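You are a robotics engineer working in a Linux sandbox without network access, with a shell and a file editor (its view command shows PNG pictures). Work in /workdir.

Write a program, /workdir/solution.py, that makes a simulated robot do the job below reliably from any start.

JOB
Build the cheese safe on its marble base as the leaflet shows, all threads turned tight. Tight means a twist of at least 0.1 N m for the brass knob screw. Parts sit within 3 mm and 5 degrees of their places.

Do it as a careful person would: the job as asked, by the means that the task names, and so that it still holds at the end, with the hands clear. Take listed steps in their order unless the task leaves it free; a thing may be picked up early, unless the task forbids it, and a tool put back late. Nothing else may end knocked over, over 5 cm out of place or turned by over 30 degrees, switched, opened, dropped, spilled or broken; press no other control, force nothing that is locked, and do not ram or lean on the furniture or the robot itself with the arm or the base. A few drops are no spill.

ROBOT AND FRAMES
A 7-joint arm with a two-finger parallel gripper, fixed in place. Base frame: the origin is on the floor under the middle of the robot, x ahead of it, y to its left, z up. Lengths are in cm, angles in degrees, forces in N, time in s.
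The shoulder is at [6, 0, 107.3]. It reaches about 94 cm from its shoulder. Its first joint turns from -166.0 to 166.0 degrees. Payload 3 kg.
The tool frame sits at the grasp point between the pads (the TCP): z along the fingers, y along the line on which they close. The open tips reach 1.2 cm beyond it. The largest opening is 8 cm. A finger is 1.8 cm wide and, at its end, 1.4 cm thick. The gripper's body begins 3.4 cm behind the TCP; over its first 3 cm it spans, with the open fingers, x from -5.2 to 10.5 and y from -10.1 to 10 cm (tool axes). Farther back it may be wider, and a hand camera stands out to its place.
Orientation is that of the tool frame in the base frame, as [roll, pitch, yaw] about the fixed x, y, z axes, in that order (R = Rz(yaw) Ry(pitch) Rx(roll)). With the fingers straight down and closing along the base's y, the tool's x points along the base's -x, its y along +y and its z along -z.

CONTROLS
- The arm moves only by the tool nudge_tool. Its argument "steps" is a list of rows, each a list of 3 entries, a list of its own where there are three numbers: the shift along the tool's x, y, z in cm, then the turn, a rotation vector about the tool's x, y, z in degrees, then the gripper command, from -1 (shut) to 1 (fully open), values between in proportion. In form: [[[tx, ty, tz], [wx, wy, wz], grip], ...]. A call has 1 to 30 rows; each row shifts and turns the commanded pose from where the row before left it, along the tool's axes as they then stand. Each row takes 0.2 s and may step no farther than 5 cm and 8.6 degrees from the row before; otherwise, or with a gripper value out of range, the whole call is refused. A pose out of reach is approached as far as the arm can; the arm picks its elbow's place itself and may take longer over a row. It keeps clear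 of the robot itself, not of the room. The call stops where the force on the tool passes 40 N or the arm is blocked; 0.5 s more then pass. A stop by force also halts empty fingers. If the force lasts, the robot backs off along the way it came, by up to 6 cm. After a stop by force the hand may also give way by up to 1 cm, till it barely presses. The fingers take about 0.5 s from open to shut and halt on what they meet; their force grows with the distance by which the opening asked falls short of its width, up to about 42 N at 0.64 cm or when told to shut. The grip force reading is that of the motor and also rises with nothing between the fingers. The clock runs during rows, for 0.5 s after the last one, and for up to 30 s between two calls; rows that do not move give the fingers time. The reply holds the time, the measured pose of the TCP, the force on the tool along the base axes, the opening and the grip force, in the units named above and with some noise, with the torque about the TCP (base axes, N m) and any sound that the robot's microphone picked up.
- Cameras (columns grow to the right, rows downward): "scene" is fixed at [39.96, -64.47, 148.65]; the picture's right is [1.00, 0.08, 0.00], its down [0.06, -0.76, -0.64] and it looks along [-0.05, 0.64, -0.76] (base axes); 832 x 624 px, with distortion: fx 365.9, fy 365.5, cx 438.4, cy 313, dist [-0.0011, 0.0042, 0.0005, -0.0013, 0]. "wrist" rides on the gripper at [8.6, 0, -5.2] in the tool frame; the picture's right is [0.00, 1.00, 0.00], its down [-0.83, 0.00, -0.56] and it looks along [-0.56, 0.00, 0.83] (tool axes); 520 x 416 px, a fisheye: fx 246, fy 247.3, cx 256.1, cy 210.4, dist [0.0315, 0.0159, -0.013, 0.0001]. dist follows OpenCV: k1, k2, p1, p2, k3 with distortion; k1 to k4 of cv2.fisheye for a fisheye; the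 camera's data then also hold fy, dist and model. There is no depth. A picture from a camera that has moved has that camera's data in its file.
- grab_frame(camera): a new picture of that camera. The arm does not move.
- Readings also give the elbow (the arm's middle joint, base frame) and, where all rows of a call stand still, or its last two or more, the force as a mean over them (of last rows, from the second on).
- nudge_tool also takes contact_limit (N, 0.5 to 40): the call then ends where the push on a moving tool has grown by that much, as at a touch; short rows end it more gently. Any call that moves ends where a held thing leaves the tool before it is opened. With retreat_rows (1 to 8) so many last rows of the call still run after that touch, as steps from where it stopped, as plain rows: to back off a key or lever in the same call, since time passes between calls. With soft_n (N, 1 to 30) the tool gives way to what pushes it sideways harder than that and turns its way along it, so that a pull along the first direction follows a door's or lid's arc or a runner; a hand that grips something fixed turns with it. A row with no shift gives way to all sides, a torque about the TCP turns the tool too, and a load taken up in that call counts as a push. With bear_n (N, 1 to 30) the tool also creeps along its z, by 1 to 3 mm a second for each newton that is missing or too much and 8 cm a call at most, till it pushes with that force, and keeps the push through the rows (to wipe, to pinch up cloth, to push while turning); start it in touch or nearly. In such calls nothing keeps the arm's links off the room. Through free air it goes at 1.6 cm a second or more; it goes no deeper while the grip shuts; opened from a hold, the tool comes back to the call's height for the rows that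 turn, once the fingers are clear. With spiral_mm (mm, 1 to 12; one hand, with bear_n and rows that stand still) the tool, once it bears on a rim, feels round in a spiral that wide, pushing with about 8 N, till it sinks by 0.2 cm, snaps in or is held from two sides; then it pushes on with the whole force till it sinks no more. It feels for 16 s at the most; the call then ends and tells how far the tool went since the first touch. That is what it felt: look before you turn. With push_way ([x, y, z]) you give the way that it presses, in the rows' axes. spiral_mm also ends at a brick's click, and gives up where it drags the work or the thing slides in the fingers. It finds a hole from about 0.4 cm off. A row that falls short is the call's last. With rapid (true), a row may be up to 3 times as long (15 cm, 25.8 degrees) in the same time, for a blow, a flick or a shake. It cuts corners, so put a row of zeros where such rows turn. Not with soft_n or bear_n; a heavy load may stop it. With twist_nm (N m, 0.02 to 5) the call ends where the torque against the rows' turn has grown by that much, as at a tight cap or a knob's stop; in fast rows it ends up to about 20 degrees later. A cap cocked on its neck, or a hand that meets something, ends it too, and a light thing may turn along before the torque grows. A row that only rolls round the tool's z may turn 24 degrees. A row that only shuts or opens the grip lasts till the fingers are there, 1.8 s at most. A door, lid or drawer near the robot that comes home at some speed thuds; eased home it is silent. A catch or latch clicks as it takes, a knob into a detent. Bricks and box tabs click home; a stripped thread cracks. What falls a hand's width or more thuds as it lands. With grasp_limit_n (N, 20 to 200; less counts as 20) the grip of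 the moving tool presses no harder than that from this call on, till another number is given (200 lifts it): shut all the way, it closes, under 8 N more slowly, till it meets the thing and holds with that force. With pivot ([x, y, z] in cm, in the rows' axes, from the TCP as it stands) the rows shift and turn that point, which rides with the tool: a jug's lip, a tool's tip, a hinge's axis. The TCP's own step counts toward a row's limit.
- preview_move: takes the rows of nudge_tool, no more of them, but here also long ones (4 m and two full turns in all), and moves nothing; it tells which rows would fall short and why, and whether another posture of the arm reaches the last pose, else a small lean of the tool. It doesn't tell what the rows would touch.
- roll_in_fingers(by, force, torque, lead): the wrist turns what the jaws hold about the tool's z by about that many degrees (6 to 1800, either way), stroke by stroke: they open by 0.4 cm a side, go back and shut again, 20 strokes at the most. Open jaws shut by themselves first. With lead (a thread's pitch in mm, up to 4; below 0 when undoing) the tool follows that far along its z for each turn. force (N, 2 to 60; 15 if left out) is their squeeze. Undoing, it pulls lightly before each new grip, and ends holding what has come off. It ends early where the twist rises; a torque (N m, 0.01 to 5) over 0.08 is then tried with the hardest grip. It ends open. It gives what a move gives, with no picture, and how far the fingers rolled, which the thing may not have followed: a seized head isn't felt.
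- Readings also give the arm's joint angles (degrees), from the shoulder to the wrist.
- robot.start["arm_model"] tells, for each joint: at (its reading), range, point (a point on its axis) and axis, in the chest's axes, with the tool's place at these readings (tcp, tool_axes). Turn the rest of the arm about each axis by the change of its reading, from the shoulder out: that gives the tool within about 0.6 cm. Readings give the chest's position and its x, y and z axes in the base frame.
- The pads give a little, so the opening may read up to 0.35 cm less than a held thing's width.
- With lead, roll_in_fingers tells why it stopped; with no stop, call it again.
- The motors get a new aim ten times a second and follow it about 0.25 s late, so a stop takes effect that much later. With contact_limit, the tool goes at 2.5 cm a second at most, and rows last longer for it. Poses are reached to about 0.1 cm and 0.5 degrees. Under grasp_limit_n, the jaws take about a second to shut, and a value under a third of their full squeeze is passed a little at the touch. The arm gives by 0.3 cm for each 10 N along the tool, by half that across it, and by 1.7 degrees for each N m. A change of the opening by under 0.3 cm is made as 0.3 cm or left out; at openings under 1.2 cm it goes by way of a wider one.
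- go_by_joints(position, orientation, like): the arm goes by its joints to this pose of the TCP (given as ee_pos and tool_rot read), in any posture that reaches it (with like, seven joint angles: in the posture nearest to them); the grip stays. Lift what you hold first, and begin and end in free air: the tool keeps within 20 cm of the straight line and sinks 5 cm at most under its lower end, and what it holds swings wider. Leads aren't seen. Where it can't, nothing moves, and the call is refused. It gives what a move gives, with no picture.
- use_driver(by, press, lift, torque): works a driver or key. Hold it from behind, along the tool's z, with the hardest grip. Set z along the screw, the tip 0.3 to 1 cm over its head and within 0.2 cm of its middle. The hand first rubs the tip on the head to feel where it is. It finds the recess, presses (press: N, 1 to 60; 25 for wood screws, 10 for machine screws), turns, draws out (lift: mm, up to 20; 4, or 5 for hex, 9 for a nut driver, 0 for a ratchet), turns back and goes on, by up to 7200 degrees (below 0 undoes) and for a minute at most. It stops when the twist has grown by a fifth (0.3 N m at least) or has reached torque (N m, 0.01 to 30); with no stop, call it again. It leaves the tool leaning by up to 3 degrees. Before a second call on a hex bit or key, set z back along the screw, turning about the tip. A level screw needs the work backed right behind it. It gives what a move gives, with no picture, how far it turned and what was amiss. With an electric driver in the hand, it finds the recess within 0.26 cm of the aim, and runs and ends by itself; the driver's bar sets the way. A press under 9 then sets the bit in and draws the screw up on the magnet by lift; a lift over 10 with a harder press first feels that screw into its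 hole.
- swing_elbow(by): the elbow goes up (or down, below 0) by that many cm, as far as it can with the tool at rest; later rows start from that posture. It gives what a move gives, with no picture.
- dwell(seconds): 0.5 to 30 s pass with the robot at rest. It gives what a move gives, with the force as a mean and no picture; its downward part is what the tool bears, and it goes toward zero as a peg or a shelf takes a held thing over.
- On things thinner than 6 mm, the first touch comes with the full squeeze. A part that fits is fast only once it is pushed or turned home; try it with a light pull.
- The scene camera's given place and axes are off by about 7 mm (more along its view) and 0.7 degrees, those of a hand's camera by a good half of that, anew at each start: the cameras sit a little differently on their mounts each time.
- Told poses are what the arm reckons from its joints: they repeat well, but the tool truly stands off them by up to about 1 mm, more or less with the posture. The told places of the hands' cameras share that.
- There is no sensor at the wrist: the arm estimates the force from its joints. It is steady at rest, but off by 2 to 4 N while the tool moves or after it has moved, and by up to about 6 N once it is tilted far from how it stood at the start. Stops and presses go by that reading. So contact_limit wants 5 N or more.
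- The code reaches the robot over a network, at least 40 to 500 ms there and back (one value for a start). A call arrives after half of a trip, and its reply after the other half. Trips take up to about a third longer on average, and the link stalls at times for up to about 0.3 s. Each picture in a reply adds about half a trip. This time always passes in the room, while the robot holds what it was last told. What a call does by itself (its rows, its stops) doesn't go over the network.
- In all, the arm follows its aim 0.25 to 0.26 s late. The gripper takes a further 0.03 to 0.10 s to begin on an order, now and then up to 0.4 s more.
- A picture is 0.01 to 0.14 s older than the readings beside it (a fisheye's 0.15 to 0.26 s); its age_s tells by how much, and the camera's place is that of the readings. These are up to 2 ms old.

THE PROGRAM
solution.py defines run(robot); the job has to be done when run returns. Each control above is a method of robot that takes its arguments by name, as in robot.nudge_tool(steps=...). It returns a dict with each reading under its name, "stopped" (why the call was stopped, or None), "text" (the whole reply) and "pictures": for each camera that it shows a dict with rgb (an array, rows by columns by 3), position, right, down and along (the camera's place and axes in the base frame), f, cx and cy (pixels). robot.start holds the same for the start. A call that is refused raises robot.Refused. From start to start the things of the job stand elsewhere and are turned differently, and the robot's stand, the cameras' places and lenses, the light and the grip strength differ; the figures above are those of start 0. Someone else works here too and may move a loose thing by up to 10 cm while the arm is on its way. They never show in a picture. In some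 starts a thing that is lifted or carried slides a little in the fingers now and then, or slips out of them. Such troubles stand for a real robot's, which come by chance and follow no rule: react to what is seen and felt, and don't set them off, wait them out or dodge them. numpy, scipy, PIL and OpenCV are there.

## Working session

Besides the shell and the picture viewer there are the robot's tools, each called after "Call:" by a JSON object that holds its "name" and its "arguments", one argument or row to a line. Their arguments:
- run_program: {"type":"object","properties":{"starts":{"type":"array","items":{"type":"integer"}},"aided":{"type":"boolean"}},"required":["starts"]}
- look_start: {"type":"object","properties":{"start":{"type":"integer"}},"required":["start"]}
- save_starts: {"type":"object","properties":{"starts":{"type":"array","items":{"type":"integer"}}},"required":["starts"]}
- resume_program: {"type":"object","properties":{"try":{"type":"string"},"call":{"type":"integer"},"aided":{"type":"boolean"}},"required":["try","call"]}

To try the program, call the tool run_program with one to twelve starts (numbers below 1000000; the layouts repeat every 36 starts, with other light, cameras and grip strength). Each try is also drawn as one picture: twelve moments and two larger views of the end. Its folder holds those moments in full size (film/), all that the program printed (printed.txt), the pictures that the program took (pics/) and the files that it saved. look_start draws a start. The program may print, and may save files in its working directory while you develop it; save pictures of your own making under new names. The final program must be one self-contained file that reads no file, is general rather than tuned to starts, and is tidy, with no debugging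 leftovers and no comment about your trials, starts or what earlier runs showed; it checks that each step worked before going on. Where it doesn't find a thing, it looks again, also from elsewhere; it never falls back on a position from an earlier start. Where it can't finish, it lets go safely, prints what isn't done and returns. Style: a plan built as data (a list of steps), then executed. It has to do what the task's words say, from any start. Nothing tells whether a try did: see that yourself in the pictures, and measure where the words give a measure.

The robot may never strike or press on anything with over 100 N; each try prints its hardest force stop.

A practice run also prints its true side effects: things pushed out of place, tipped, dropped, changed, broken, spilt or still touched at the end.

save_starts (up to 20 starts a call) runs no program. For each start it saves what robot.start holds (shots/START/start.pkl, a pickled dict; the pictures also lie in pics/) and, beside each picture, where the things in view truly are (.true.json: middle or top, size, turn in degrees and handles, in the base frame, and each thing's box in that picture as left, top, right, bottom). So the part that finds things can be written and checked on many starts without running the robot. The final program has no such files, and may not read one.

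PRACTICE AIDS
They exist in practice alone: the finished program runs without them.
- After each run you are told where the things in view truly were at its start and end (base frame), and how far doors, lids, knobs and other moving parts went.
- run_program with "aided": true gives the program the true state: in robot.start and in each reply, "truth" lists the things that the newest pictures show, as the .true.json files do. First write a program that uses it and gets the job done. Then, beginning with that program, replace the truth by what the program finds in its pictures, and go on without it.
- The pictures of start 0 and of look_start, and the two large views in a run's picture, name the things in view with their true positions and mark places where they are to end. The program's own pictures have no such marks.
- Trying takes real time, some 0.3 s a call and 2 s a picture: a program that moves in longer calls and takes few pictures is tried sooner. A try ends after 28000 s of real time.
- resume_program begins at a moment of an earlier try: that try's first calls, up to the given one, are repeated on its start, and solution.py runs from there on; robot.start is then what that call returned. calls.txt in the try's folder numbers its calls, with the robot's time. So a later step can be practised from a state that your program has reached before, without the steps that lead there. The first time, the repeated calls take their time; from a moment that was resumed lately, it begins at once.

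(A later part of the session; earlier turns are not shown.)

```bash
cd /workdir && cat src/h_hands.py
```

```text
# ---------------------------------------------------------------------------------- handling

class Handling(NamedTuple):
    """How a kind of part is held."""
    height: float       # of the grasp point over the foot of the standing part
    ledge: float        # of the surface under the fingertips over that foot
    width: float        # that the fingers read when they hold it
    opening: float      # of the fingers as they come in
    yaws: range         # the hand's possible headings in the part's frame
    tilts: tuple        # the hand's possible tilts
    play: tuple         # how much the part may shift and turn in the fingers, in the tool's axes
    pinches: tuple      # the heights at which it can be taken when it has fallen over


ANY_YAW, ANY_TILT = range(0, 360, 10), (0, 10, 15, -10, -15, -20, -24, -28, -32, -36, -40, -45)
ROUND_PLAY = (0.3, 0.1, 0.05, 0.5, 1, 0)
HANDLING = {
    "sleeve": Handling(3.3, 0.0, 2.3, 4.0, ANY_YAW, ANY_TILT, ROUND_PLAY, (2.1, 3.3)),
    "shelf": Handling(2.1, 0.6, 2.7, 4.4, ANY_YAW, ANY_TILT, ROUND_PLAY, ()),
    "post": Handling(10.5, 0.0, 2.17, 3.6, range(0, 360, 90), (0,), (0.2, 0.1, 0.04, 0.7, 1, 1), (8, 10.5, 6, 3)),
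    "panel": Handling(9.8, 0.0, 0.55, 2.2, range(180, 181), (0,), (0.2, 0.03, 0.04, 0.3, 0.7, 0.3), ()),
    "roof": Handling(2.55, ROOF_PLATE, 4.27, 6.4, ANY_YAW, ANY_TILT, (0.2, 0.1, 0.04, 0.3, 0.7, 1), ()),
    "knob": Handling(1.6, 0.0, 3.3, 5.0, ANY_YAW, ANY_TILT, ROUND_PLAY, (0.9,)),
    "screw": Handling(2.75, 1.3, 0.9, 2.4, range(0, 360, 5), (10, -10), (0.15, 0.05, 0.03, 0, 0, 0), (1.45, 0.6)),
    "driver": Handling(17.7, 0.0, 3.15, 5.0, range(90, 360, 180), (0,), (0.1, 0.05, 0.04, 0.7, 1, 0), (16.5, 18)),
}
# The turns that leave a part as it was.
SYMMETRIES = {"sleeve": [UPSIDE_DOWN], "post": [UPSIDE_DOWN], "panel": [turn(180 * axis) for axis in (X, Y, Z)]}
TOPPLES = {"knob": 98, "screw": 122}       # leans from which a part falls onto its side
# Where on the pads a fallen part may be pinched, in the tool's frame.
PADS = [np.array([x, 0, z]) for x in (0, -0.35, 0.35, -0.62, 0.62) for z in (0, 0.45, 0.75, 0.92)]
ROUGH_OPENING = 3.0     # takes in the screw at any angle
SET_BLIND = {"screw": "rack", "driver": "block"}      # holders that hardly show while such a fallen part is put in
HOLDER_HIGH = {"stand": SLAB, "rack": RACK_HIGH, "block": BLOCK_HIGH}
STEEPEST, STEEPEST_SHUT = np.cos(np.radians(72)), 0.72      # the fingers' least dip; the most of their shutting
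SCOOP_TILT, PAD_STEP = 38, np.array([0, OPEN / 2 + 0.42, -1.15])
SLID_IN_FINGERS = grid(x=(1.0, 0.1), z=(2.0, 0.1), ry=(10, 1)) - (0, 0, 1.5, 0, 0, 0)
SPUN_IN_FINGERS = grid(x=(0.45, 0.15), z=(0.72, 0.12), ry=(7.5, 1.5), rz=(10, 1)) - (0, 0, 0.6, 0, 0, 0)
LEANT_IN_HOLE, LEANT_IN_SLOT = grid(rx=(5, 0.4), ry=(5, 0.4)), grid(rx=(5, 0.25))
# Where the hand holds a panel over the posts, in the base's frame.
OVER_SIDES = [SOCKET * toward(yaw) + (POST_TOP + PANEL_HIGH + 0.5) * Z for yaw in range(0, 360, 90)]
DRIVER_OUT = [(HANDLING["driver"].height + BLOCK_HIGH + 0.4) * Z]     # the same for the lifted screwdriver, in its own
# The grasps by which a thing can be slid over the table, and the width that the fingers read.
BY_ROD = [Pose((ROD_TOP - 1.6) * Z, pointing(yaw, tilt)) for yaw in ANY_YAW for tilt in (0, 15, 30)], 1.3
BY_HUB = [Pose((ROOF_SEAT + HANDLING["roof"].height) * Z, pointing(yaw)) for yaw in ANY_YAW], HANDLING["roof"].width
BY_BLOCK = [Pose((0, -4.3, 4.0), pointing(yaw, sign * tilt))
            for yaw, sign in ((90, 1), (-90, -1)) for tilt in range(0, 46, 5)], 5.9
# Sideways offsets that are tried in turn when a part does not go in.
OFFSETS = 0.1 * np.array([(x, y, 0) for x, y in ((0, 0), (0, 0), (0, 1), (0, -1), (1, 0), (-1, 0), (1, 1), (-1, -1),
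                                                 (1, -1), (-1, 1), (0, 2), (0, -2), (2, 0), (-2, 0))])


class Seat(NamedTuple):
    """Where a part can be put. A lift is the part's height over that place."""
    carrier: Thing      # None for the table
    place: Pose
    mouth: float        # the lift at which it enters
    drop: float = 0.0   # the highest lift at which it may be let go

    def pose(self, lift=0.0):
        return (self.carrier.pose @ self.place if self.carrier else self.place).raised(lift)

    def lift_of(self, part):
        return part.pose.p[2] - self.pose().p[2]

    def turned(self, step):
        """The seat with the part turned about its axis by each multiple of the step."""
        return [self._replace(place=self.place @ Pose(R=turn(yaw * Z))) for yaw in range(0, 360, step)]


def poses_of(part):
    """Poses that describe a part equally well: upright ones if any, else with a level y axis if it is round."""
    poses = [turned_about_middle(part.shape, part.pose, R) for R in [np.eye(3)] + SYMMETRIES.get(part.kind, [])]
    if any(pose.lean < 15 for pose in poses) or part.kind not in SPINLESS:
        return [pose for pose in poses if pose.lean < 15] or poses
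    return [pose @ Pose(R=turn((heading(pose.R[2]) + spin) * Z))
            for pose in poses for spin in ((0,) if pose.lean < 170 else (0, 30, 60))]


def lies_flat(pose):
    """Whether a panel's faces are too level for the fingers to shut on them."""
    return abs(pose.R[2, 1]) > STEEPEST_SHUT


def tipped_up(pose, short=0.0):
    """A flat panel, tipped up about its lower long edge to where it can be pinched, or so many degrees less."""
    side = -np.sign(pose.R[2, 1])
    rise = max(0.0, 90 - SCOOP_TILT - short - heading((abs(pose.R[2, 1]), pose.R[2, 2])))
    return pose @ Pose(0.3 * side * Y, turn(rise * side * X)) @ Pose(-0.3 * side * Y)


def scoop(pose, grasp):
    """The poses by which the step behind one finger's pad gets under a flat panel's edge and lifts it.

    The finger presses on a little as it rises, to keep the edge on the step. Shutting does the last 18 degrees.
    """
    R, ahead = tipped_up(pose).R @ grasp.R, -unit(pose.R[:, 2] * (1, 1, 0))
    step = R @ (PAD_STEP * (1, -np.sign(R[2, 1]), 1))
    lip = (grasp.p[0], -0.3 * np.sign(pose.R[2, 1]), PANEL_HIGH)
    edges = [tipped_up(pose, short)(lip) for short in (90, 38, 28, 18)]
    way = [Pose(edge - step + 0.15 * (edge[2] - edges[0][2]) * ahead, R) for edge in edges]
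    beside = way[0].shifted(-2.4 * ahead)
    return [beside.raised(4.5), beside] + way


def panel_grasps(pose):
    """Grasps along the upper long edge of a fallen panel. The camera sees it best from beyond its end."""
    flat = lies_flat(pose)
    for x, tilt in product((0, 1.5, 3, 4.2, 5.2, -1.5, -3, -5.2), (0,) if flat else range(-70, 71, 10)):
        grasp = Pose((x, 0, PANEL_HIGH - 0.7), pointing(180, tilt))
        down = -((tipped_up(pose) if flat else pose) @ grasp).R[2, 2]
        if down > STEEPEST and pose.R[2, 2] > -0.3:
            yield 0.4 * (1 - down) + (0.08 if flat else 0.02) * abs(x) + 0.2 * (x < 0) + 0.004 * abs(tilt), grasp


def grasps_of(part, pose):
    """The ways to hold a part that is at a pose, each as a cost and the tool's pose in the part's frame."""
    rule = HANDLING[part.kind]
    if part.kind == "panel" and part.fallen:
        yield from panel_grasps(pose)
    elif pose.lean < 15 or not rule.pinches:
        deepest = 0.4 * (part.kind == "screw" and part.fallen)      # it may stand free, on its tip
        for tilt, yaw, deeper in product(rule.tilts, rule.yaws, {0, deepest}):
            tips = TIP * np.cos(np.radians(tilt)) + FINGER_HALF * np.sin(np.radians(abs(tilt)))
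            height = max(rule.height, rule.ledge + tips + 0.12) - deeper
            yield 0.006 * abs(tilt) + deepest - deeper, Pose(height * Z, pointing(yaw, tilt))
    else:
        for R in (pointing(yaw, tilt) for yaw in range(0, 360, 90) for tilt in range(-180, 180, 5)):
            _, slope, down = -pose.R[2] @ R
            if down > STEEPEST and abs(slope) < STEEPEST_SHUT:
                for (rank, height), pad in product(enumerate(rule.pinches), PADS):
                    yield 0.4 * (1 - down) + 0.05 * rank + 0.2 * pad @ pad, Pose(height * Z - R @ pad, R)


class Push(NamedTuple):
    """A straight push with the shut fingers."""
    cost: float
    start: Pose         # of the tool
    shift: np.ndarray
    end: Pose           # of the part


def laid_flat(part, pose, level):
    """A lying part's pose once it has come to rest on a level."""
    up = pose.R[:, 1 if part.kind == "panel" else np.abs(pose.R[2]).argmax()]
    flat = turned_about_middle(part.shape, pose, pose.R.T @ swing(up * np.sign(up[2]), Z) @ pose.R)
    return flat.raised(level - flat(part.shape.cloud)[:, 2].min())


class Pusher:
    """Foresees where pushes along a lying part's own axes would take it."""

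    RUN_UP, LENGTHS = 0.8, np.arange(0, 36, 0.5)

    def __init__(self, part, scene):
        self.part, self.relief, cloud = part, Relief(scene, 0), part.shape.cloud
        self.near, self.firm = self.relief.widened(1.25), self.relief.widened(-1.5)
        self.core = np.unique(np.clip(cloud, cloud.min(0) + 0.29, cloud.max(0) - 0.29).round(1), axis=0)
        self.hand = hand_cloud(0)[hand_cloud(0)[:, 2] > -6] - TIP * Z

    def pushes(self, pose):
        """All pushes from a pose."""
        halves, round_ = np.ptp(self.part.shape.cloud, axis=0) / 2, self.part.kind in SPINLESS + ("driver",)
        if round_ and abs(pose.R[2, 2]) > 0.96:
            ways = [(toward(yaw), halves[0]) for yaw in range(0, 360, 30)]
        else:
            ways = [(sign * pose.R[:, index], halves[index]) for index in ((2,) if round_ else range(3))
                    for sign in (1, -1) if abs(pose.R[2, index]) < 0.42 and np.ptp(self.core[:, index]) > 0.1]
        for axis, half in ways:
            yield from self.along(pose, axis, half)

    def along(self, pose, axis, half):
        ahead, middle, core = unit(axis * (1, 1, 0)), pose(self.part.shape.middle), pose(self.core)
        rear, shifts = middle - half * axis, self.LENGTHS[:, None] * ahead
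        rear[2] = max(rear[2], self.relief.at(rear + 0.3 * ahead) + 0.3)
        bodies = core + (shifts + self.LENGTHS[:, None] * max(axis[2], 0) * Z)[:, None]
        levels = self.relief.at(bodies).max(1)
        firm = (self.firm.at(middle + shifts) > levels - 0.1) & (levels > 0)
        open_way = np.logical_and.accumulate(self.relief.gap(bodies) > min(0, self.relief.gap(core)) - 0.05)
        open_way[2:] &= np.logical_and.accumulate(levels > levels[0] - 0.5)[:-2]    # it drops away from the fingers
        propped = (abs(axis[2]) < 0.09) & ~firm[0] & (self.LENGTHS < 7) & (levels > levels[0] - 0.1)
        costs = 8 + self.LENGTHS + 0.5 * np.cumsum(self.near.gap(bodies) < 0)
        left = open_way & (firm | propped) & (self.LENGTHS > 0)
        for lean, yaw in product((0, 13, 26), (0, 180, 90, 270)):
            R = turn(-lean * toward(azimuth(rear) + 90)) @ pointing(heading(ahead) + yaw)
            nose = R @ turn(yaw * Z) @ -X * (1.4 if yaw % 180 else FINGER_HALF)
            tip = (rear - nose - self.RUN_UP * ahead) * (1, 1, 0)
            if not left.any() or spare_roll(Pose(tip, R)) < 25:
                continue
            tips = tip + np.vstack([[0 * ahead], shifts[1:] + self.RUN_UP * ahead])
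            heights = np.maximum.accumulate(0.2 - self.relief.gap(self.hand @ R.T + tips[:, None]))
            radii = np.linalg.norm((tips - SHOULDER)[:, :2], axis=1)
            in_reach = (radii > 30) & (radii < 79 + 0.3 * lean)
            can = np.logical_and.accumulate(in_reach & (heights + nose[2] < rear[2] + 0.05))
            for i in np.flatnonzero(left & can):
                moved, start = pose.shifted(shifts[i]), tip + max(heights[i], rear[2] - 1) * Z - TIP * R[:, 2]
                yield Push(costs[i] + 2 * (yaw % 180 > 0) + 0.1 * lean, Pose(start, R), tips[i] - tip,
                           laid_flat(self.part, moved, levels[i]) if firm[i] else moved)
            left &= ~can

    def looks_free(self, pose):
        """Whether a finger could get under a panel's long edge, or down on both sides of another part."""
        if self.part.kind == "panel":
            spots = pose([(x, 0, z) for x in range(-5, 6, 2) for z in (-0.6, PANEL_HIGH + 0.6)])
            return (spots[:, 2] - self.near.at(spots)).max() > 2.2
        spots = pose(self.part.shape.middle) + 2.5 * np.array([X, Y, -X, -Y])
        return self.near.gap(spots) > 0 and self.firm.at(spots).min() > 0

    def search(self, pose, possible):
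        """Where runs of pushes lead, the cheapest first, as (first push, pose). The first push has to be possible."""
        order, seen, expanded = counter(), set(), set()
        queue = sorted((push.cost, next(order), push, push.end) for push in self.pushes(pose) if possible(push))
        while queue and len(expanded) < 500:
            cost, _, first, end = heappop(queue)
            fine, coarse = (tuple(np.round((end.p - pose.p) / step)) for step in (0.5, 2.5))
            if fine not in seen and self.looks_free(end):
                yield first, end
            for push in self.pushes(end) if coarse not in expanded else ():
                heappush(queue, (cost + push.cost, next(order), first, push.end))
            seen.add(fine)
            expanded.add(coarse)


class Hands:
    """Taking parts and putting them in."""

    def __init__(self, bench):
        self.arm, self.bench = bench.arm, bench
        self.goals = self.bound_for = None      # the seats that the part in hand may go to, and the chosen one
        self.mishaps = 0                        # since that part was taken
        self.troubled = False                   # there was one since the posts were measured

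    @property
    def held(self):
        return next(iter(self.bench.load(self.arm)), None)

    def see(self, thing, station=None):
        """Looks at a thing from over it or over a station, and finds it again if it was moved."""
        for _ in range(3):
            view = self.bench.look_from(station() if station else Pose(thing.pose.p, pointing(azimuth(thing.pose.p))))
            if self.bench.confirm(thing.ground, view):
                return view
            self.bench.find_again(thing.ground)
        raise Trouble(f"the {thing.ground.kind} could not be measured")

    def take_stock(self):
        """Once the hand is empty, looks at what was moved and at all that it may have shoved along.

        Tells whether there was any such thing.
        """
        doubted = [thing for thing in self.bench.standing() if thing.doubted and thing.carrier is None]
        if self.held or not doubted:
            return False
        thing = min(doubted, key=lambda thing: thing.kind == "base")
        thing.doubted, self.troubled = False, True
        self.arm.grip(OPEN)
        self.see(thing)
        if not self.take_stock() and thing.kind == "base":
            self.bring_base_near()
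        return True

    # Choosing a grasp

    def tip_gap(self, tools, opening, others):
        """How far the fingertips stay from the table and from the other things."""
        corners = rectangle(2 * FINGER_HALF, opening) + rectangle(2 * FINGER_HALF, opening + 2.8)
< truncated lines 269-534 >
        arm.grip(0)

    def scoop_up(self, beside, *way):
        """Gets a finger under a flat panel, then lifts and shuts in one go, before the panel can slide away."""
        arm = self.arm
        arm.creep(beside.raised(0.6))
        over = 0.0 if arm.feel(beside, 7, 0.15) else arm.pose.p[2] - beside.p[2] + 0.08
        arm.move(beside.raised(over))
        arm.creep(way[0].raised(over), 12)
        arm.go(through([station_of(pose.raised(over)) for pose in way], 1.2), opening=0)

    def pick(self, part, seats):
        """Takes a part in such a way that it can go into one of the seats, or come nearer to that."""
        arm, rule, holder = self.arm, HANDLING[part.kind], part.carrier
        if holder and not part.home:
            part.home = Seat(holder, part.place, HOLDER_HIGH[holder.kind] - part.place.p[2])
        grasp = self.come_near(part, seats)
        opening, (before, *way, tool) = self.way_in(part, part.pose, grasp)
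        arm.grip(opening)
        arm.move(before)
        if way:
            self.scoop_up(*way, tool)
        else:
            self.pinch(part, tool)
        dbg("width", part.kind, arm.width)
        if not rule.width - (0.5 if part.fallen else 0.25) < arm.width < rule.width + 0.25:
            arm.grip(opening)
            arm.creep(tool.varied([0, 0, -3, 0, 0, 0]) if way else before)
            part.misses += 1
            part.lost = part.fallen or part.misses > 1
            raise Trouble(f"the fingers missed the {part.kind}")
        # The shutting fingers centre the part between them and square it up.
        miss = Pose() if way else tool.inverse() @ arm.pose
        part.place = (grasp @ Pose(miss.p * (1, 0, 1), turn(turn_of(miss.R) * Y))).inverse()
        part.carrier, part.misses, self.bound_for, self.mishaps = arm, 0, None, 0
        if part.kind == "post" and 3 < min(part.pose.lean, 180 - part.pose.lean) < 45:      # it may stick in a pit
            arm.creep(arm.aim.shifted(2.3 * part.pose.R[:, 2] * np.sign(part.pose.R[2, 2])), 15)
        elif holder or part.fallen:
            arm.lift(part.home.mouth + 0.9 if holder else 2)
        if part.kind == "screw" and holder:
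            arm.creep(arm.aim.shifted(before.p - tool.p), 15)

    def measure_hold(self, part, view):
        """Measures how a part sits in the fingers."""
        if self.arm.width < 0.25:
            raise Trouble(f"the {part.kind} is no longer in the fingers")
        view.blockers, grasp, cloud = [], part.place.inverse(), part.shape.cloud
        odd = part.fallen and tilt_of(grasp) > 16
        shape = (FALLEN_SHAPES if odd else HELD_SHAPES)[part.kind]
        play = (0.15, 0.04, 0.15, 0.5, 2, 0) if odd else HANDLING[part.kind].play
        pinch = part.pose(np.clip(grasp.p, cloud.min(0) + 0.2, cloud.max(0) - 0.2))
        level = Pose(pinch, turn((heading(view.tool.R[:, 1]) - 90) * Z))
        if part.kind == "screw":
            fit = fit_pose([view], shape, part.pose, play, level, grid(x=(0.4, 0.05)), 0.7, (3, 2, 1.5))
        elif part.kind == "driver" and odd:     # with its tip out of sight, only a lean toward a finger shows
            fit = fit_pose([view], shape, part.pose, (0, 0.04, 0, 0.5, 0, 0), level)
        else:
            overlap = max(part.pose(cloud)[:, 2].max() - view.tool.p[2] + 1.5, 0)
            fit = fit_pose([view], shape, part.pose, play, level, SLID_IN_FINGERS[SLID_IN_FINGERS[:, 2] > -overlap])
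        if part.kind == "roof" and fit.quality < 0.8:
            fit = fit_pose([view], shape, part.pose, (0.1, 0.1, 0.1, 0.3, 0.7, 1), level, SPUN_IN_FINGERS)
        if part.kind == "panel" and not odd:    # the joints of its frame can pass for its corners
            still = fit_pose([view], shape, part.pose, (0.05, 0.03, 0.04, 0.3, 0.2, 0.3), level, reaches=(2.5, 2, 1.5))
            fit = still if still.quality + 0.17 > fit.quality else fit
        dbg_fit(part.kind, [view], shape, part.pose, fit, "held")
        if fit.quality > 0.45:
            part.pose = fit.pose

    # Putting it in

    def points_seen(self, part, carrier, tool):
        """How much of a carrier would show past the part in the fingers."""
        view = self.arm.last_view.imagined(tool, [(part.shape, tool @ part.place)])
        return len(view.sight(self.bench.outline_of(carrier), carrier.pose)[0])

    def lookout(self, part, carrier, tool):
        """A pose near the tool's from which the carrier would show, and how much of it."""
        poses = [within_reach(tool.shifted(by * toward(hand_yaw(tool.R)))) for by in range(3, 22, 2)]
        return max(((pose, self.points_seen(part, carrier, pose)) for pose in poses),
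                   key=lambda entry: min(entry[1], 90) - norm(entry[0].p - tool.p))

    def release_lift(self, part, seat):
        """The least lift at which the hand is still clear of what is around a seat."""
        others, opening, lift = self.bench.surroundings(part), HANDLING[part.kind].opening, seat.drop
        while lift > 0.05 and self.ease([seat.pose(lift - 0.1) @ part.place.inverse()], opening, others, 0.45) > 0.45:
            lift -= 0.1
        return lift

    def insert(self, part):
        """Brings the held part over one of its goals, lowers it until it is in, and lets go."""
        arm, bench = self.arm, self.bench
        seat = self.bound_for = self.best_seat(part, part.place.inverse(), self.goals, bench.surroundings(part))[1]
        if seat is None:
            raise Trouble(f"the {part.kind} has turned in the fingers")
        carrier = seat.carrier
        spread = (3 if part.kind == "driver" and part.fallen else 1) * (1 + 0.4 * self.mishaps)

        def tool(lift, offset=np.zeros(3)):
            return seat.pose(lift).shifted(turn(seat.pose().yaw * Z) @ offset) @ part.place.inverse()

        in_sight = carrier and part.kind != "roof" and all(
            self.points_seen(part, carrier, tool(seat.mouth + over)) > 35 for over in (0.5, HEADROOM))
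        if in_sight:
            view = self.see(carrier, lambda: tool(seat.mouth))
        else:
            if carrier and self.lookout(part, carrier, tool(seat.mouth + 6.8))[1] > 60:
                self.see(carrier, lambda: self.lookout(part, carrier, tool(seat.mouth + 6.8))[0])
            view = bench.look_from(tool(seat.mouth))
        self.measure_hold(part, view)
        bench.fly(tool(seat.mouth))
        arm.creep(tool(seat.mouth + 0.5))
        for offset in spread * OFFSETS @ turn(22 * self.mishaps * Z):
            view = arm.picture()
            self.measure_hold(part, view)
            if in_sight and not bench.confirm(carrier, view, 0.15):
                raise Trouble(f"the {carrier.kind} is not under the {part.kind}")
            arm.move(tool(seat.mouth + 0.3, offset))
            if not arm.feel(tool(seat.mouth - 0.6, offset), 7, 0.15):
                dbg("stuck", part.kind, offset, seat.pose(seat.mouth).inverse()(part.pose.p))
                if not carrier:
                    return self.let_go(part, seat)
                if part.kind == "knob" and seat.lift_of(part) > seat.mouth - 0.42:
                    arm.feel_round(9)
                    offset = seat.pose().inverse()(part.pose.p) * (1, 1, 0)
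                    dbg("spiral", offset, seat.lift_of(part))
            if seat.lift_of(part) < seat.mouth - 0.42:
                release = self.release_lift(part, seat)
                limit, pace = (9, 0.4) if carrier else (6, 0.15)
                arm.feel(tool(release if release > 0.05 else -0.35, offset), limit, pace)
                dbg("down", part.kind, offset, release, seat.lift_of(part) - release)
                if seat.lift_of(part) < release + 0.25 or not carrier:
                    return self.let_go(part, seat)
            arm.creep(arm.aim.raised(seat.mouth + 0.5 - seat.lift_of(part)), 20)
        raise Trouble(f"the {part.kind} does not go in")

    def let_go(self, part, seat):
        """Leaves a part in its seat. It counts as lost unless it is then seen there."""
        arm = self.arm
        arm.grip(HANDLING[part.kind].opening)
        part.place, part.carrier, part.fallen = seat.place, seat.carrier, not seat.carrier
        arm.lift(6, 9)
        if part.fallen:
            arm.grip(OPEN)
            part.lost = not self.bench.examine(part)
        elif part.kind != "screw":
            part.lost = not self.sits(part, arm.picture())

    def sits(self, part, view):
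        """Whether a picture shows a part at its place."""
        if part.kind == "screw":
            head = part.pose(np.c_[patch(0.4), np.full(len(patch(0.4)), SCREW_HIGH - 0.1)])
            sign = Clues([view], self.bench.scene(part), part).at(head).mean()
            dbg("screw colour", sign)
            return sign > 0.15
        if part.kind == "driver":
            return self.bench.fit(part, [view], (0.1, 0.1, 0.1, 0.7, 0.7, 0), frame=part.pose.raised(2),
                                  moves=LEANT_IN_HOLE).quality > 0.45
        fit = self.bench.fit(part, [view], (0.08, 0.08, 0.15, 0, 0, 0))
        return fit.quality > 0.5 and abs(fit.x[2]) < 0.3

    def transfer(self, part, seats):
        """Gets a part into one of the seats, by way of resting places where one grasp won't do."""
        for _ in range(5):
            if part.lost or part.hemmed_in:
                self.retrieve(part)
            if part.carrier is seats[0].carrier:
                return
            if part is not self.held:
                if part.fallen and part.kind in SET_BLIND:
                    self.see(self.bench.one(SET_BLIND[part.kind]))
                self.pick(part, seats)
            self.insert(part)
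        raise Trouble(f"the {part.kind} did not get to its place")

    def touch(self, point, R):
        """The height over the table at which the shut fingertips meet something at a point."""
        arm, tool = self.arm, Pose(point + TIP * Z, R)
        arm.grip(0)
        arm.creep(tool.raised(1.5))
        arm.feel(tool.raised(-0.6), 7, 0.15)
        height = arm.pose.p[2] - TIP - self.bench.table_z
        arm.move(arm.aim.raised(2))
        return height

    # After a mishap

    def recover(self):
        """Gets the hand clear. A part that it still holds is kept at first, then set down, at last just put away."""
        arm, part = self.arm, self.held
        arm.grip(0 if part else min(OPEN, max(arm.opening, arm.width + 1.5)))
        if part and arm.width < 0.25:
            part.hand_to(None)
            part.lost = True
        arm.lift(2.5, 20)
        self.mishaps, self.troubled = self.mishaps + 1, True
        if self.held and self.mishaps > 3:
            self.put_away(part)
            part.lost = True
        elif self.held and self.mishaps > 1:
            self.goals = self.mishaps > 2 and part.fallen and self.beds(part) or self.rests(part)
            self.insert(part)

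    def is_seated(self, part, seat):
        """Whether a part that got away is seen in a seat."""
        carrier, was, fell = seat.carrier, seat.carrier.pose, part.place
        view = self.bench.look_from(Pose(seat.pose().p, pointing(azimuth(fell.p))))
        part.place, part.carrier, part.lost = seat.place, carrier, False
        if self.sits(part, view) or self.bench.confirm(carrier, view) and self.sits(part, view):
            part.fallen = False
        else:
            carrier.pose, part.place, part.carrier, part.lost = was, fell, None, True
        return not part.lost

    def retrieve(self, part):
        """Finds a part that got away: in its seat, back in its holder or wherever it fell."""
        arm, bench = self.arm, self.bench
        part.hand_to(None)
        part.hemmed_in = False
        bench.fly(arm.aim)
        arm.grip(OPEN)
        for seat in () if part.misses else (self.bound_for, part.home):
            if seat and seat.carrier and norm((seat.pose().p - part.pose.p)[:2]) < 3 and self.is_seated(part, seat):
                return
        bench.trace(part)

    # Bringing things within reach

    def hold_on(self, base):
        """The grasps by which the safe can be slid, their width, and what the fingers may come close to."""
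        return *(BY_HUB if self.bench.roofed(base) else BY_ROD), *self.bench.load(base)

    def bring_base_near(self):
        """Draws the base nearer if the hand could not get over its far side."""
        base = self.bench.one("base")
        self.make_way(base, lambda: lack_of_reach(base.pose(OVER_SIDES)), 14, *self.hold_on(base))

    def make_way(self, holder, lack, most, *hold):
        """If lack() is above zero, slides a holder over free table, by so much at the most, to where it is not.

        Tells whether it was slid.
        """
        bench, was = self.bench, holder.pose
        if self.held or lack() <= 0:
            return False
        cloud, half = bench.surroundings(holder, *bench.load(holder)).cloud, holder.shape.cloud[:, :2].max(0)

        def merit(shift):
            beyond = [np.abs(was.shifted(share * shift).inverse()(cloud)[:, :2]) - half for share in (0.3, 0.65, 1)]
            corners = was.shifted(shift)([(x, y, 0) for x, y in rectangle(*2 * half)])
            room = min(1.5, min(map(bench.from_edge, corners)) + 1, *(b.max(1).min() for b in beyond))
            if room < 0:
                return -np.inf
            holder.pose = was.shifted(shift)
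            return room - 0.1 * norm(shift) - 3 * max(lack() + 0.5, 0)

        shift = max([np.zeros(3)] + [length * toward(angle) for length in np.linspace(most / 9, most, 9)
                                     for angle in range(0, 360, 15)], key=merit)
        dbg("make way", holder.kind, shift, merit(shift), lack())
        holder.pose = was
        if shift.any():
            self.slide(holder, shift, *hold)
        return shift.any()

    def slide(self, holder, shift, grasps, width, *gripped):
        """Slides a holder over the table by one of the grasps, given in its frame."""
        arm, bench, opening = self.arm, self.bench, min(OPEN, width + 2)
        others = bench.surroundings(holder, *gripped)

        def merit(grasp):
            tool = holder.pose @ grasp
            return (min(self.ease([tool], opening, others), spare_reach(tool.shifted(shift)))
                    - 0.002 * abs(wrist_roll(tool)) - 0.004 * tilt_of(tool))

        grasp = max(grasps, key=merit)
        dbg("slide", holder.kind, shift, merit(grasp), tilt_of(grasp))
        arm.grip(opening)
        self.see(holder, lambda: holder.pose @ grasp)
        arm.creep(within_reach((holder.pose @ grasp).raised(4), 0.3))
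        arm.creep(holder.pose @ grasp)
        arm.grip(0)
        start = arm.pose.p
        if abs(arm.width - width) < 0.3:
            arm.feel(arm.aim.shifted(shift), 30, 0.25)
        arm.grip(opening)
        moved = (arm.pose.p - start) * (1, 1, 0)
        holder.pose, holder.slid = holder.pose.shifted(moved), holder.slid + moved
        arm.lift(5, 9)
        self.see(holder, lambda: holder.pose @ grasp)
```

```bash
cd /workdir && sed -n 266,536p src/h_hands.py
```

```text
    def tip_gap(self, tools, opening, others):
        """How far the fingertips stay from the table and from the other things."""
        corners = rectangle(2 * FINGER_HALF, opening) + rectangle(2 * FINGER_HALF, opening + 2.8)
        tips = np.vstack([tool([(x, y, TIP) for x, y in corners]) for tool in tools])
        return min(self.bench.table_gap(tips), -others.depths(tips).max())

    def ease(self, tools, opening, others, floor=-np.inf):
        """How comfortably the arm comes down through the poses: 1 with room to spare, below 0 where it can't.

        It looks no further once the result is below the floor.
        """
        bench = self.bench

        def measures():
            for tool in tools[::-1]:
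                yield 4 * bench.table_gap(tool(finger_cloud(opening)))
                yield bench.table_gap(tool(BODY_CLOUD))
                yield min(spare_reach(tool) / 1.3, spare_bend(tool) / 3, spare_roll(tool) / 12)
                yield wrist_of(tool)[2] - LINK_RADIUS - 1 - bench.table_z
            yield 4 * self.tip_gap(tools, opening, others)
            for tool in tools[::-1] + [within_reach(tools[0].raised(7))]:
                yield clearance(tool, opening, others.cloud) / 1.5

        ease = 1.0
        for measure in measures():
            ease = min(ease, measure)
            if ease < floor:
                break
        return ease

    def way_in(self, part, pose, grasp):
        """The fingers' opening and the poses by which they come to a grasp on a part that is at a pose."""
        tool, opening = pose @ grasp, HANDLING[part.kind].opening
        if part.kind == "screw" and not part.fallen:
            return opening, [tool.shifted(3 * part.carrier.pose.R @ -Y + 2 * Z), tool]
        if part.kind == "panel" and lies_flat(pose):
            return OPEN, scoop(pose, grasp)
        return opening, [tool.varied([0, 0, -4.5, 0, 0, 0]), tool]

    def best_seat(self, part, grasp, seats, others, floor=-np.inf):
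        """The easiest of the seats to reach with a grasp, with its ease; None if all are below the floor."""
        best = floor, None
        for seat in seats:
            up = seat.place.R[2] @ grasp.R
            if -up[2] > STEEPEST - 0.1 and abs(up[1]) < 0.2:
                tools = [seat.pose(lift) @ grasp for lift in (seat.mouth + 0.5, seat.drop)]
                cost = 0.0002 * abs(wrist_roll(tools[0])) + 0.003 * seat.place.lean * (part.kind == "screw")
                ease = self.ease(tools, HANDLING[part.kind].opening, others, best[0] + cost) - cost
                best = max(best, (ease, seat), key=by_first)
        return best

    def best_grasp(self, part, seats, least, doubt=0.0):
        """The best way to take a part to one of the seats: its ease, the part's pose and the grasp from that pose.

        The doubt is taken off the ease of getting to the part.
        """
        others = self.bench.surroundings(part)
        in_holder = part.kind == "screw" and not part.fallen
        beside = self.bench.surroundings(part, part.carrier) if in_holder else others
        ups = np.array([seat.place.R[2] for seat in seats])
        options = [(cost + 0.0002 * abs(wrist_roll(pose @ grasp)), pose, grasp) for pose in poses_of(part)
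                   for cost, grasp in grasps_of(part, pose) if (-ups @ grasp.R[:, 2]).max() > STEEPEST]
        merit, best = -np.inf, (least, None, None)
        for cost, pose, grasp in sorted(options, key=by_first):
            floor = max(least, merit + cost)
            if floor > 0.98:
                break
            opening, way = self.way_in(part, pose, grasp)
            ease = self.ease(way, opening, beside, floor + doubt) - doubt
            if pose.lean >= 15 and part.kind not in ("shelf", "roof") and ease > floor:
                ease = min(ease, clearance(grasp, opening, part.shape.cloud) / 0.6)
            if ease > floor:
                ease = min(ease, self.best_seat(part, grasp, seats, others, floor)[0])
            if ease > floor:
                merit, best = ease - cost, (ease, pose, grasp)
        return best

    def rests(self, part):
        """Where a part can be set down upright."""
        if part.kind == "panel":
            taken = [panel.place.p[:2] for panel in self.bench.load(part.home.carrier) if panel is not part]
            return [seat for slot in SLOTS if all(norm(slot - at) > 2 for at in taken)
                    for seat in part.home._replace(place=Pose((*slot, SEAT))).turned(180)]
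        if part.kind == "screw":        # let go along one of the rack's slots, it comes to hang by its head
            heads = [self.bench.one("rack").pose @ Pose((x, y, RACK_HIGH + 0.5), turn(yaw * Z) @ turn(dip * Y))
                     for dip in (0, 35, 55, 75, 90) for yaw in (0, 180) for x in (0, -3.5, 3.5) for _, y in SLOTS]
            return [seat for head in heads for seat in Seat(None, head @ Pose(-1.45 * Z), 1.3, 0.5).turned(90)]
        if part.kind == "driver":
            return part.home.turned(30)
        return [seat for spot in self.bench.free_spots(part) for seat in Seat(None, Pose(spot), 0.7).turned(30)]

    def beds(self, part):
        """Where a fallen part can be laid down, or left to topple, so that a slanting hand gets at its top."""
        others, rule, beds = self.bench.surroundings(part), HANDLING[part.kind], []
        for spot, yaw in product(self.bench.free_spots(part) if rule.pinches else (), range(0, 360, 30)):
            tools = [Pose(spot + 2.5 * Z + 0.4 * rule.pinches[0] * toward(yaw), pointing(yaw + flip, tilt))
                     for flip, tilt in ((180, 38), (0, -45))]
            if max(self.ease([tool], rule.opening, others, 0.6) for tool in tools) > 0.6:
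                for lean in (90, TOPPLES[part.kind]) if part.kind in TOPPLES and part.pose.lean > 130 else (90,):
                    R = turn(yaw * Z) @ turn(lean * Y)
                    bed = Pose(spot - R @ part.shape.middle, R)
                    beds += Seat(None, bed.raised(spot[2] - bed(part.shape.cloud)[:, 2].min()), 0.7).turned(90)
        return beds

    def options(self, part, seats):
        """Where a part could be taken, the best first: the given seats, or places from which to take it anew."""
        over = part.fallen and 15 < part.pose.lean < (165 if part.kind in SYMMETRIES else 181)
        if not (over and part.kind in ("post", "screw")):
            yield seats
        if part.fallen:
            yield self.rests(part)
        if over:
            yield self.beds(part)

    def plan(self, part, seats):
        """A grasp for the best of the options, which become the goals; None if there is none."""
        for least in (0.2, 0.0) if part.fallen else (-0.4,):
            for goals in filter(None, self.options(part, seats)):
                _, pose, grasp = self.best_grasp(part, goals, least)
                if grasp:
                    dbg("grasp", part.kind, "yaw", hand_yaw(grasp.R), "tilt", tilt_of(grasp), (_, tilt_of(pose @ grasp), pose.lean), grasp.p, "to", goals[0].carrier and goals[0].carrier.kind, goals[0].place.lean)
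                    part.pose, self.goals = pose, goals
                    return grasp
        return None

    # Pushing a part to where it can be taken

    def best_push(self, part, seats):
        """The first of the pushes that take a part to where it can be grasped; None if there are none."""
        others, was = self.bench.surroundings(part), poses_of(part)[0]

        def possible(push):
            way = [push.start.shifted(share * push.shift) for share in (0, 0.5, 1)]
            return self.ease(way, 0, others, 0.15) > 0.15

        try:
            ends, tried = Pusher(part, self.bench.scene(part)).search(was, possible), [was.p]
            for push, part.pose in islice(ends, 300):
                if part.kind != "panel" and any(norm(part.pose.p - p) < 1.2 + 0.3 * len(tried) for p in tried):
                    continue
                tried.append(part.pose.p)
                if any(self.best_grasp(part, goals, 0.1, 0.45)[2] for goals in filter(None, self.options(part, seats))):
                    dbg("push", part.kind, push.shift, "from", was(part.shape.middle), "toward", part.pose(part.shape.middle), push.start.p)
                    return push
        finally:
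            part.pose = was
        return None

    def dislodge(self, part, seats):
        """Does one thing toward getting at a fallen part, and looks where it then lies."""
        if part.kind == "screw" and (tool := self.rough_pinch(part)):
            self.fish_out(part, tool)
        elif push := self.best_push(part, seats):
            self.shove(part, push)
        else:
            self.give_room(part)
        self.arm.grip(OPEN)
        part.lost = not self.bench.examine(part)
        if part.lost:
            raise Trouble(f"the {part.kind} went astray")

    def shove(self, part, push):
        """Pushes a part once. A long push toward the table's edge stops short, for a look."""
        arm, bench = self.arm, self.bench
        wary = norm(push.shift) > 8 and bench.from_edge(push.end(part.shape.middle)) < 5
        shift = push.shift - 4 * wary * unit(push.shift)
        arm.grip(0)
        bench.fly(push.start)
        arm.creep(push.start)
        arm.feel(push.start.shifted(shift), 9, 0.5)
        part.pose = push.end.shifted((arm.pose.p - push.start.p - push.shift) * (1, 1, 0))
        arm.move(arm.aim.shifted(-0.6 * unit(shift)))
        arm.lift(5, 9)

    def give_room(self, part):
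        """Slides the safe, or the screwdriver's block if that is nearer, away from a part."""
        base, block, driver = map(self.bench.one, ("base", "block", "driver"))

        def gap(thing):
            return thing.gaps_to(part).mean()

        def away(thing, needed, most, *hold):
            return 0.3 < gap(thing) < 14 and self.make_way(
                thing, lambda: (14 - gap(thing)) / 4 + max(0.0, lack_of_reach(needed())), most, *hold)

        if not (gap(block) + 2 < gap(base) and driver.carrier is block and
                away(block, lambda: driver.pose(DRIVER_OUT), 9, *BY_BLOCK) or
                away(base, lambda: base.pose(OVER_SIDES), 12, *self.hold_on(base))):
            part.hemmed_in = True
            raise Trouble(f"the hand cannot get at the {part.kind}")

    def rough_pinch(self, part):
        """A pose at which the fingers get round the screw, at whatever angle to it; None if there is none."""
        others, middle, best = self.bench.surroundings(part), part.pose(part.shape.middle), (0.0, None)
        for tilt, yaw, pad in product((0, 15, -15, 30, -30, -45), ANY_YAW, PADS):
            tool = Pose(middle, pointing(yaw, tilt)) @ Pose(-pad)
            if self.tip_gap([tool], ROUGH_OPENING, others) > best[0] / 4:
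                ease = self.ease([tool @ Pose(-4.5 * Z), tool], ROUGH_OPENING, others, best[0])
                best = max(best, (min(ease, 0.5) - 0.002 * abs(tilt) - 0.1 * abs(pad[0]), tool), key=by_first)
        dbg("rough", best[0], best[1] and tilt_of(best[1]))
        return best[1]

    def fish_out(self, part, tool):
        """Pinches a part at a pose of the tool, and lets it go where there is room."""
        arm, before = self.arm, tool @ Pose(-4.5 * Z)
        arm.grip(ROUGH_OPENING)
        self.bench.fly(before)
        arm.creep(before)
        arm.move(before)
        self.pinch(part, tool)
        part.hand_to(arm)
        arm.creep(before)
        self.put_away(part)

    def put_away(self, part):
        """Lowers a part onto free table, however it is held, and lets go."""
        arm, spot = self.arm, next(self.bench.free_spots(part))
        lowest = min(part.pose(part.shape.cloud)[:, 2].min(), arm.pose(finger_cloud(0))[:, 2].min())
        tool = Pose(spot + (arm.pose.p[2] - lowest) * Z, turn((azimuth(spot) - azimuth(arm.aim.p)) * Z) @ arm.aim.R)
        self.bench.fly(tool)
        arm.feel(tool.raised(-0.5), 7, 0.3)
        arm.grip(max(ROUGH_OPENING, HANDLING[part.kind].opening))
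        part.hand_to(None)
        part.fallen = True
        arm.lift(6, 9)

    # Taking a part

    def come_near(self, part, seats):
        """Brings the open hand close to a part, measuring it on the way, and returns the grasp."""
        arm, bench = self.arm, self.bench
        for _ in range(8):
            grasp, planned = self.plan(part, seats), part.pose
            if not grasp:
                if part.fallen:
                    self.dislodge(part, seats)
                elif not self.take_stock():
                    self.give_room(part)
                continue
            opening = self.way_in(part, part.pose, grasp)[0]
            arm.grip(opening if part.kind == "screw" else min(OPEN, opening + 2))

            def before():
                return self.way_in(part, part.pose, grasp)[1][0]

            views = [self.see(part, before)]
            if planned.gap(part.pose)[0] < 1.0 and planned.gap(part.pose)[1] < 10:
                arm.creep(before())
                views.append(arm.picture())
                if bench.confirm(part.ground, views[-1], 0.2):
                    if part.kind == "panel" and not part.fallen:
                        part.pose = bench.fit(part, views, (0.1, 0.03, 0.02, 1, 0, 0.3), moves=LEANT_IN_SLOT).pose
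                    if part.kind == "post" and not part.fallen:
                        bench.fit_lean(part, views)
                    if part.colours is None:
                        bench.learn_colours(part, views)
                    if planned.gap(part.pose)[1] < 4 or part.kind != "post":
                        return grasp
        raise Trouble(f"the hand cannot get at the {part.kind} or at its place")

    def pinch(self, part, tool):
        """Shuts the fingers at a pose. Where their tips come close over something, they feel for it first."""
        arm, others = self.arm, self.bench.surroundings(part)
        deeper = tool.raised(-0.4 if part.kind == "screw" else -0.2)
        if self.tip_gap([deeper], arm.opening, others) < 0:
            arm.creep(tool.raised(0.5))
            arm.move(tool if arm.feel(tool.raised(-0.75), pace=0.1) else arm.aim.raised(0.1))
        else:
            arm.creep(tool)
        arm.grip(0)
```

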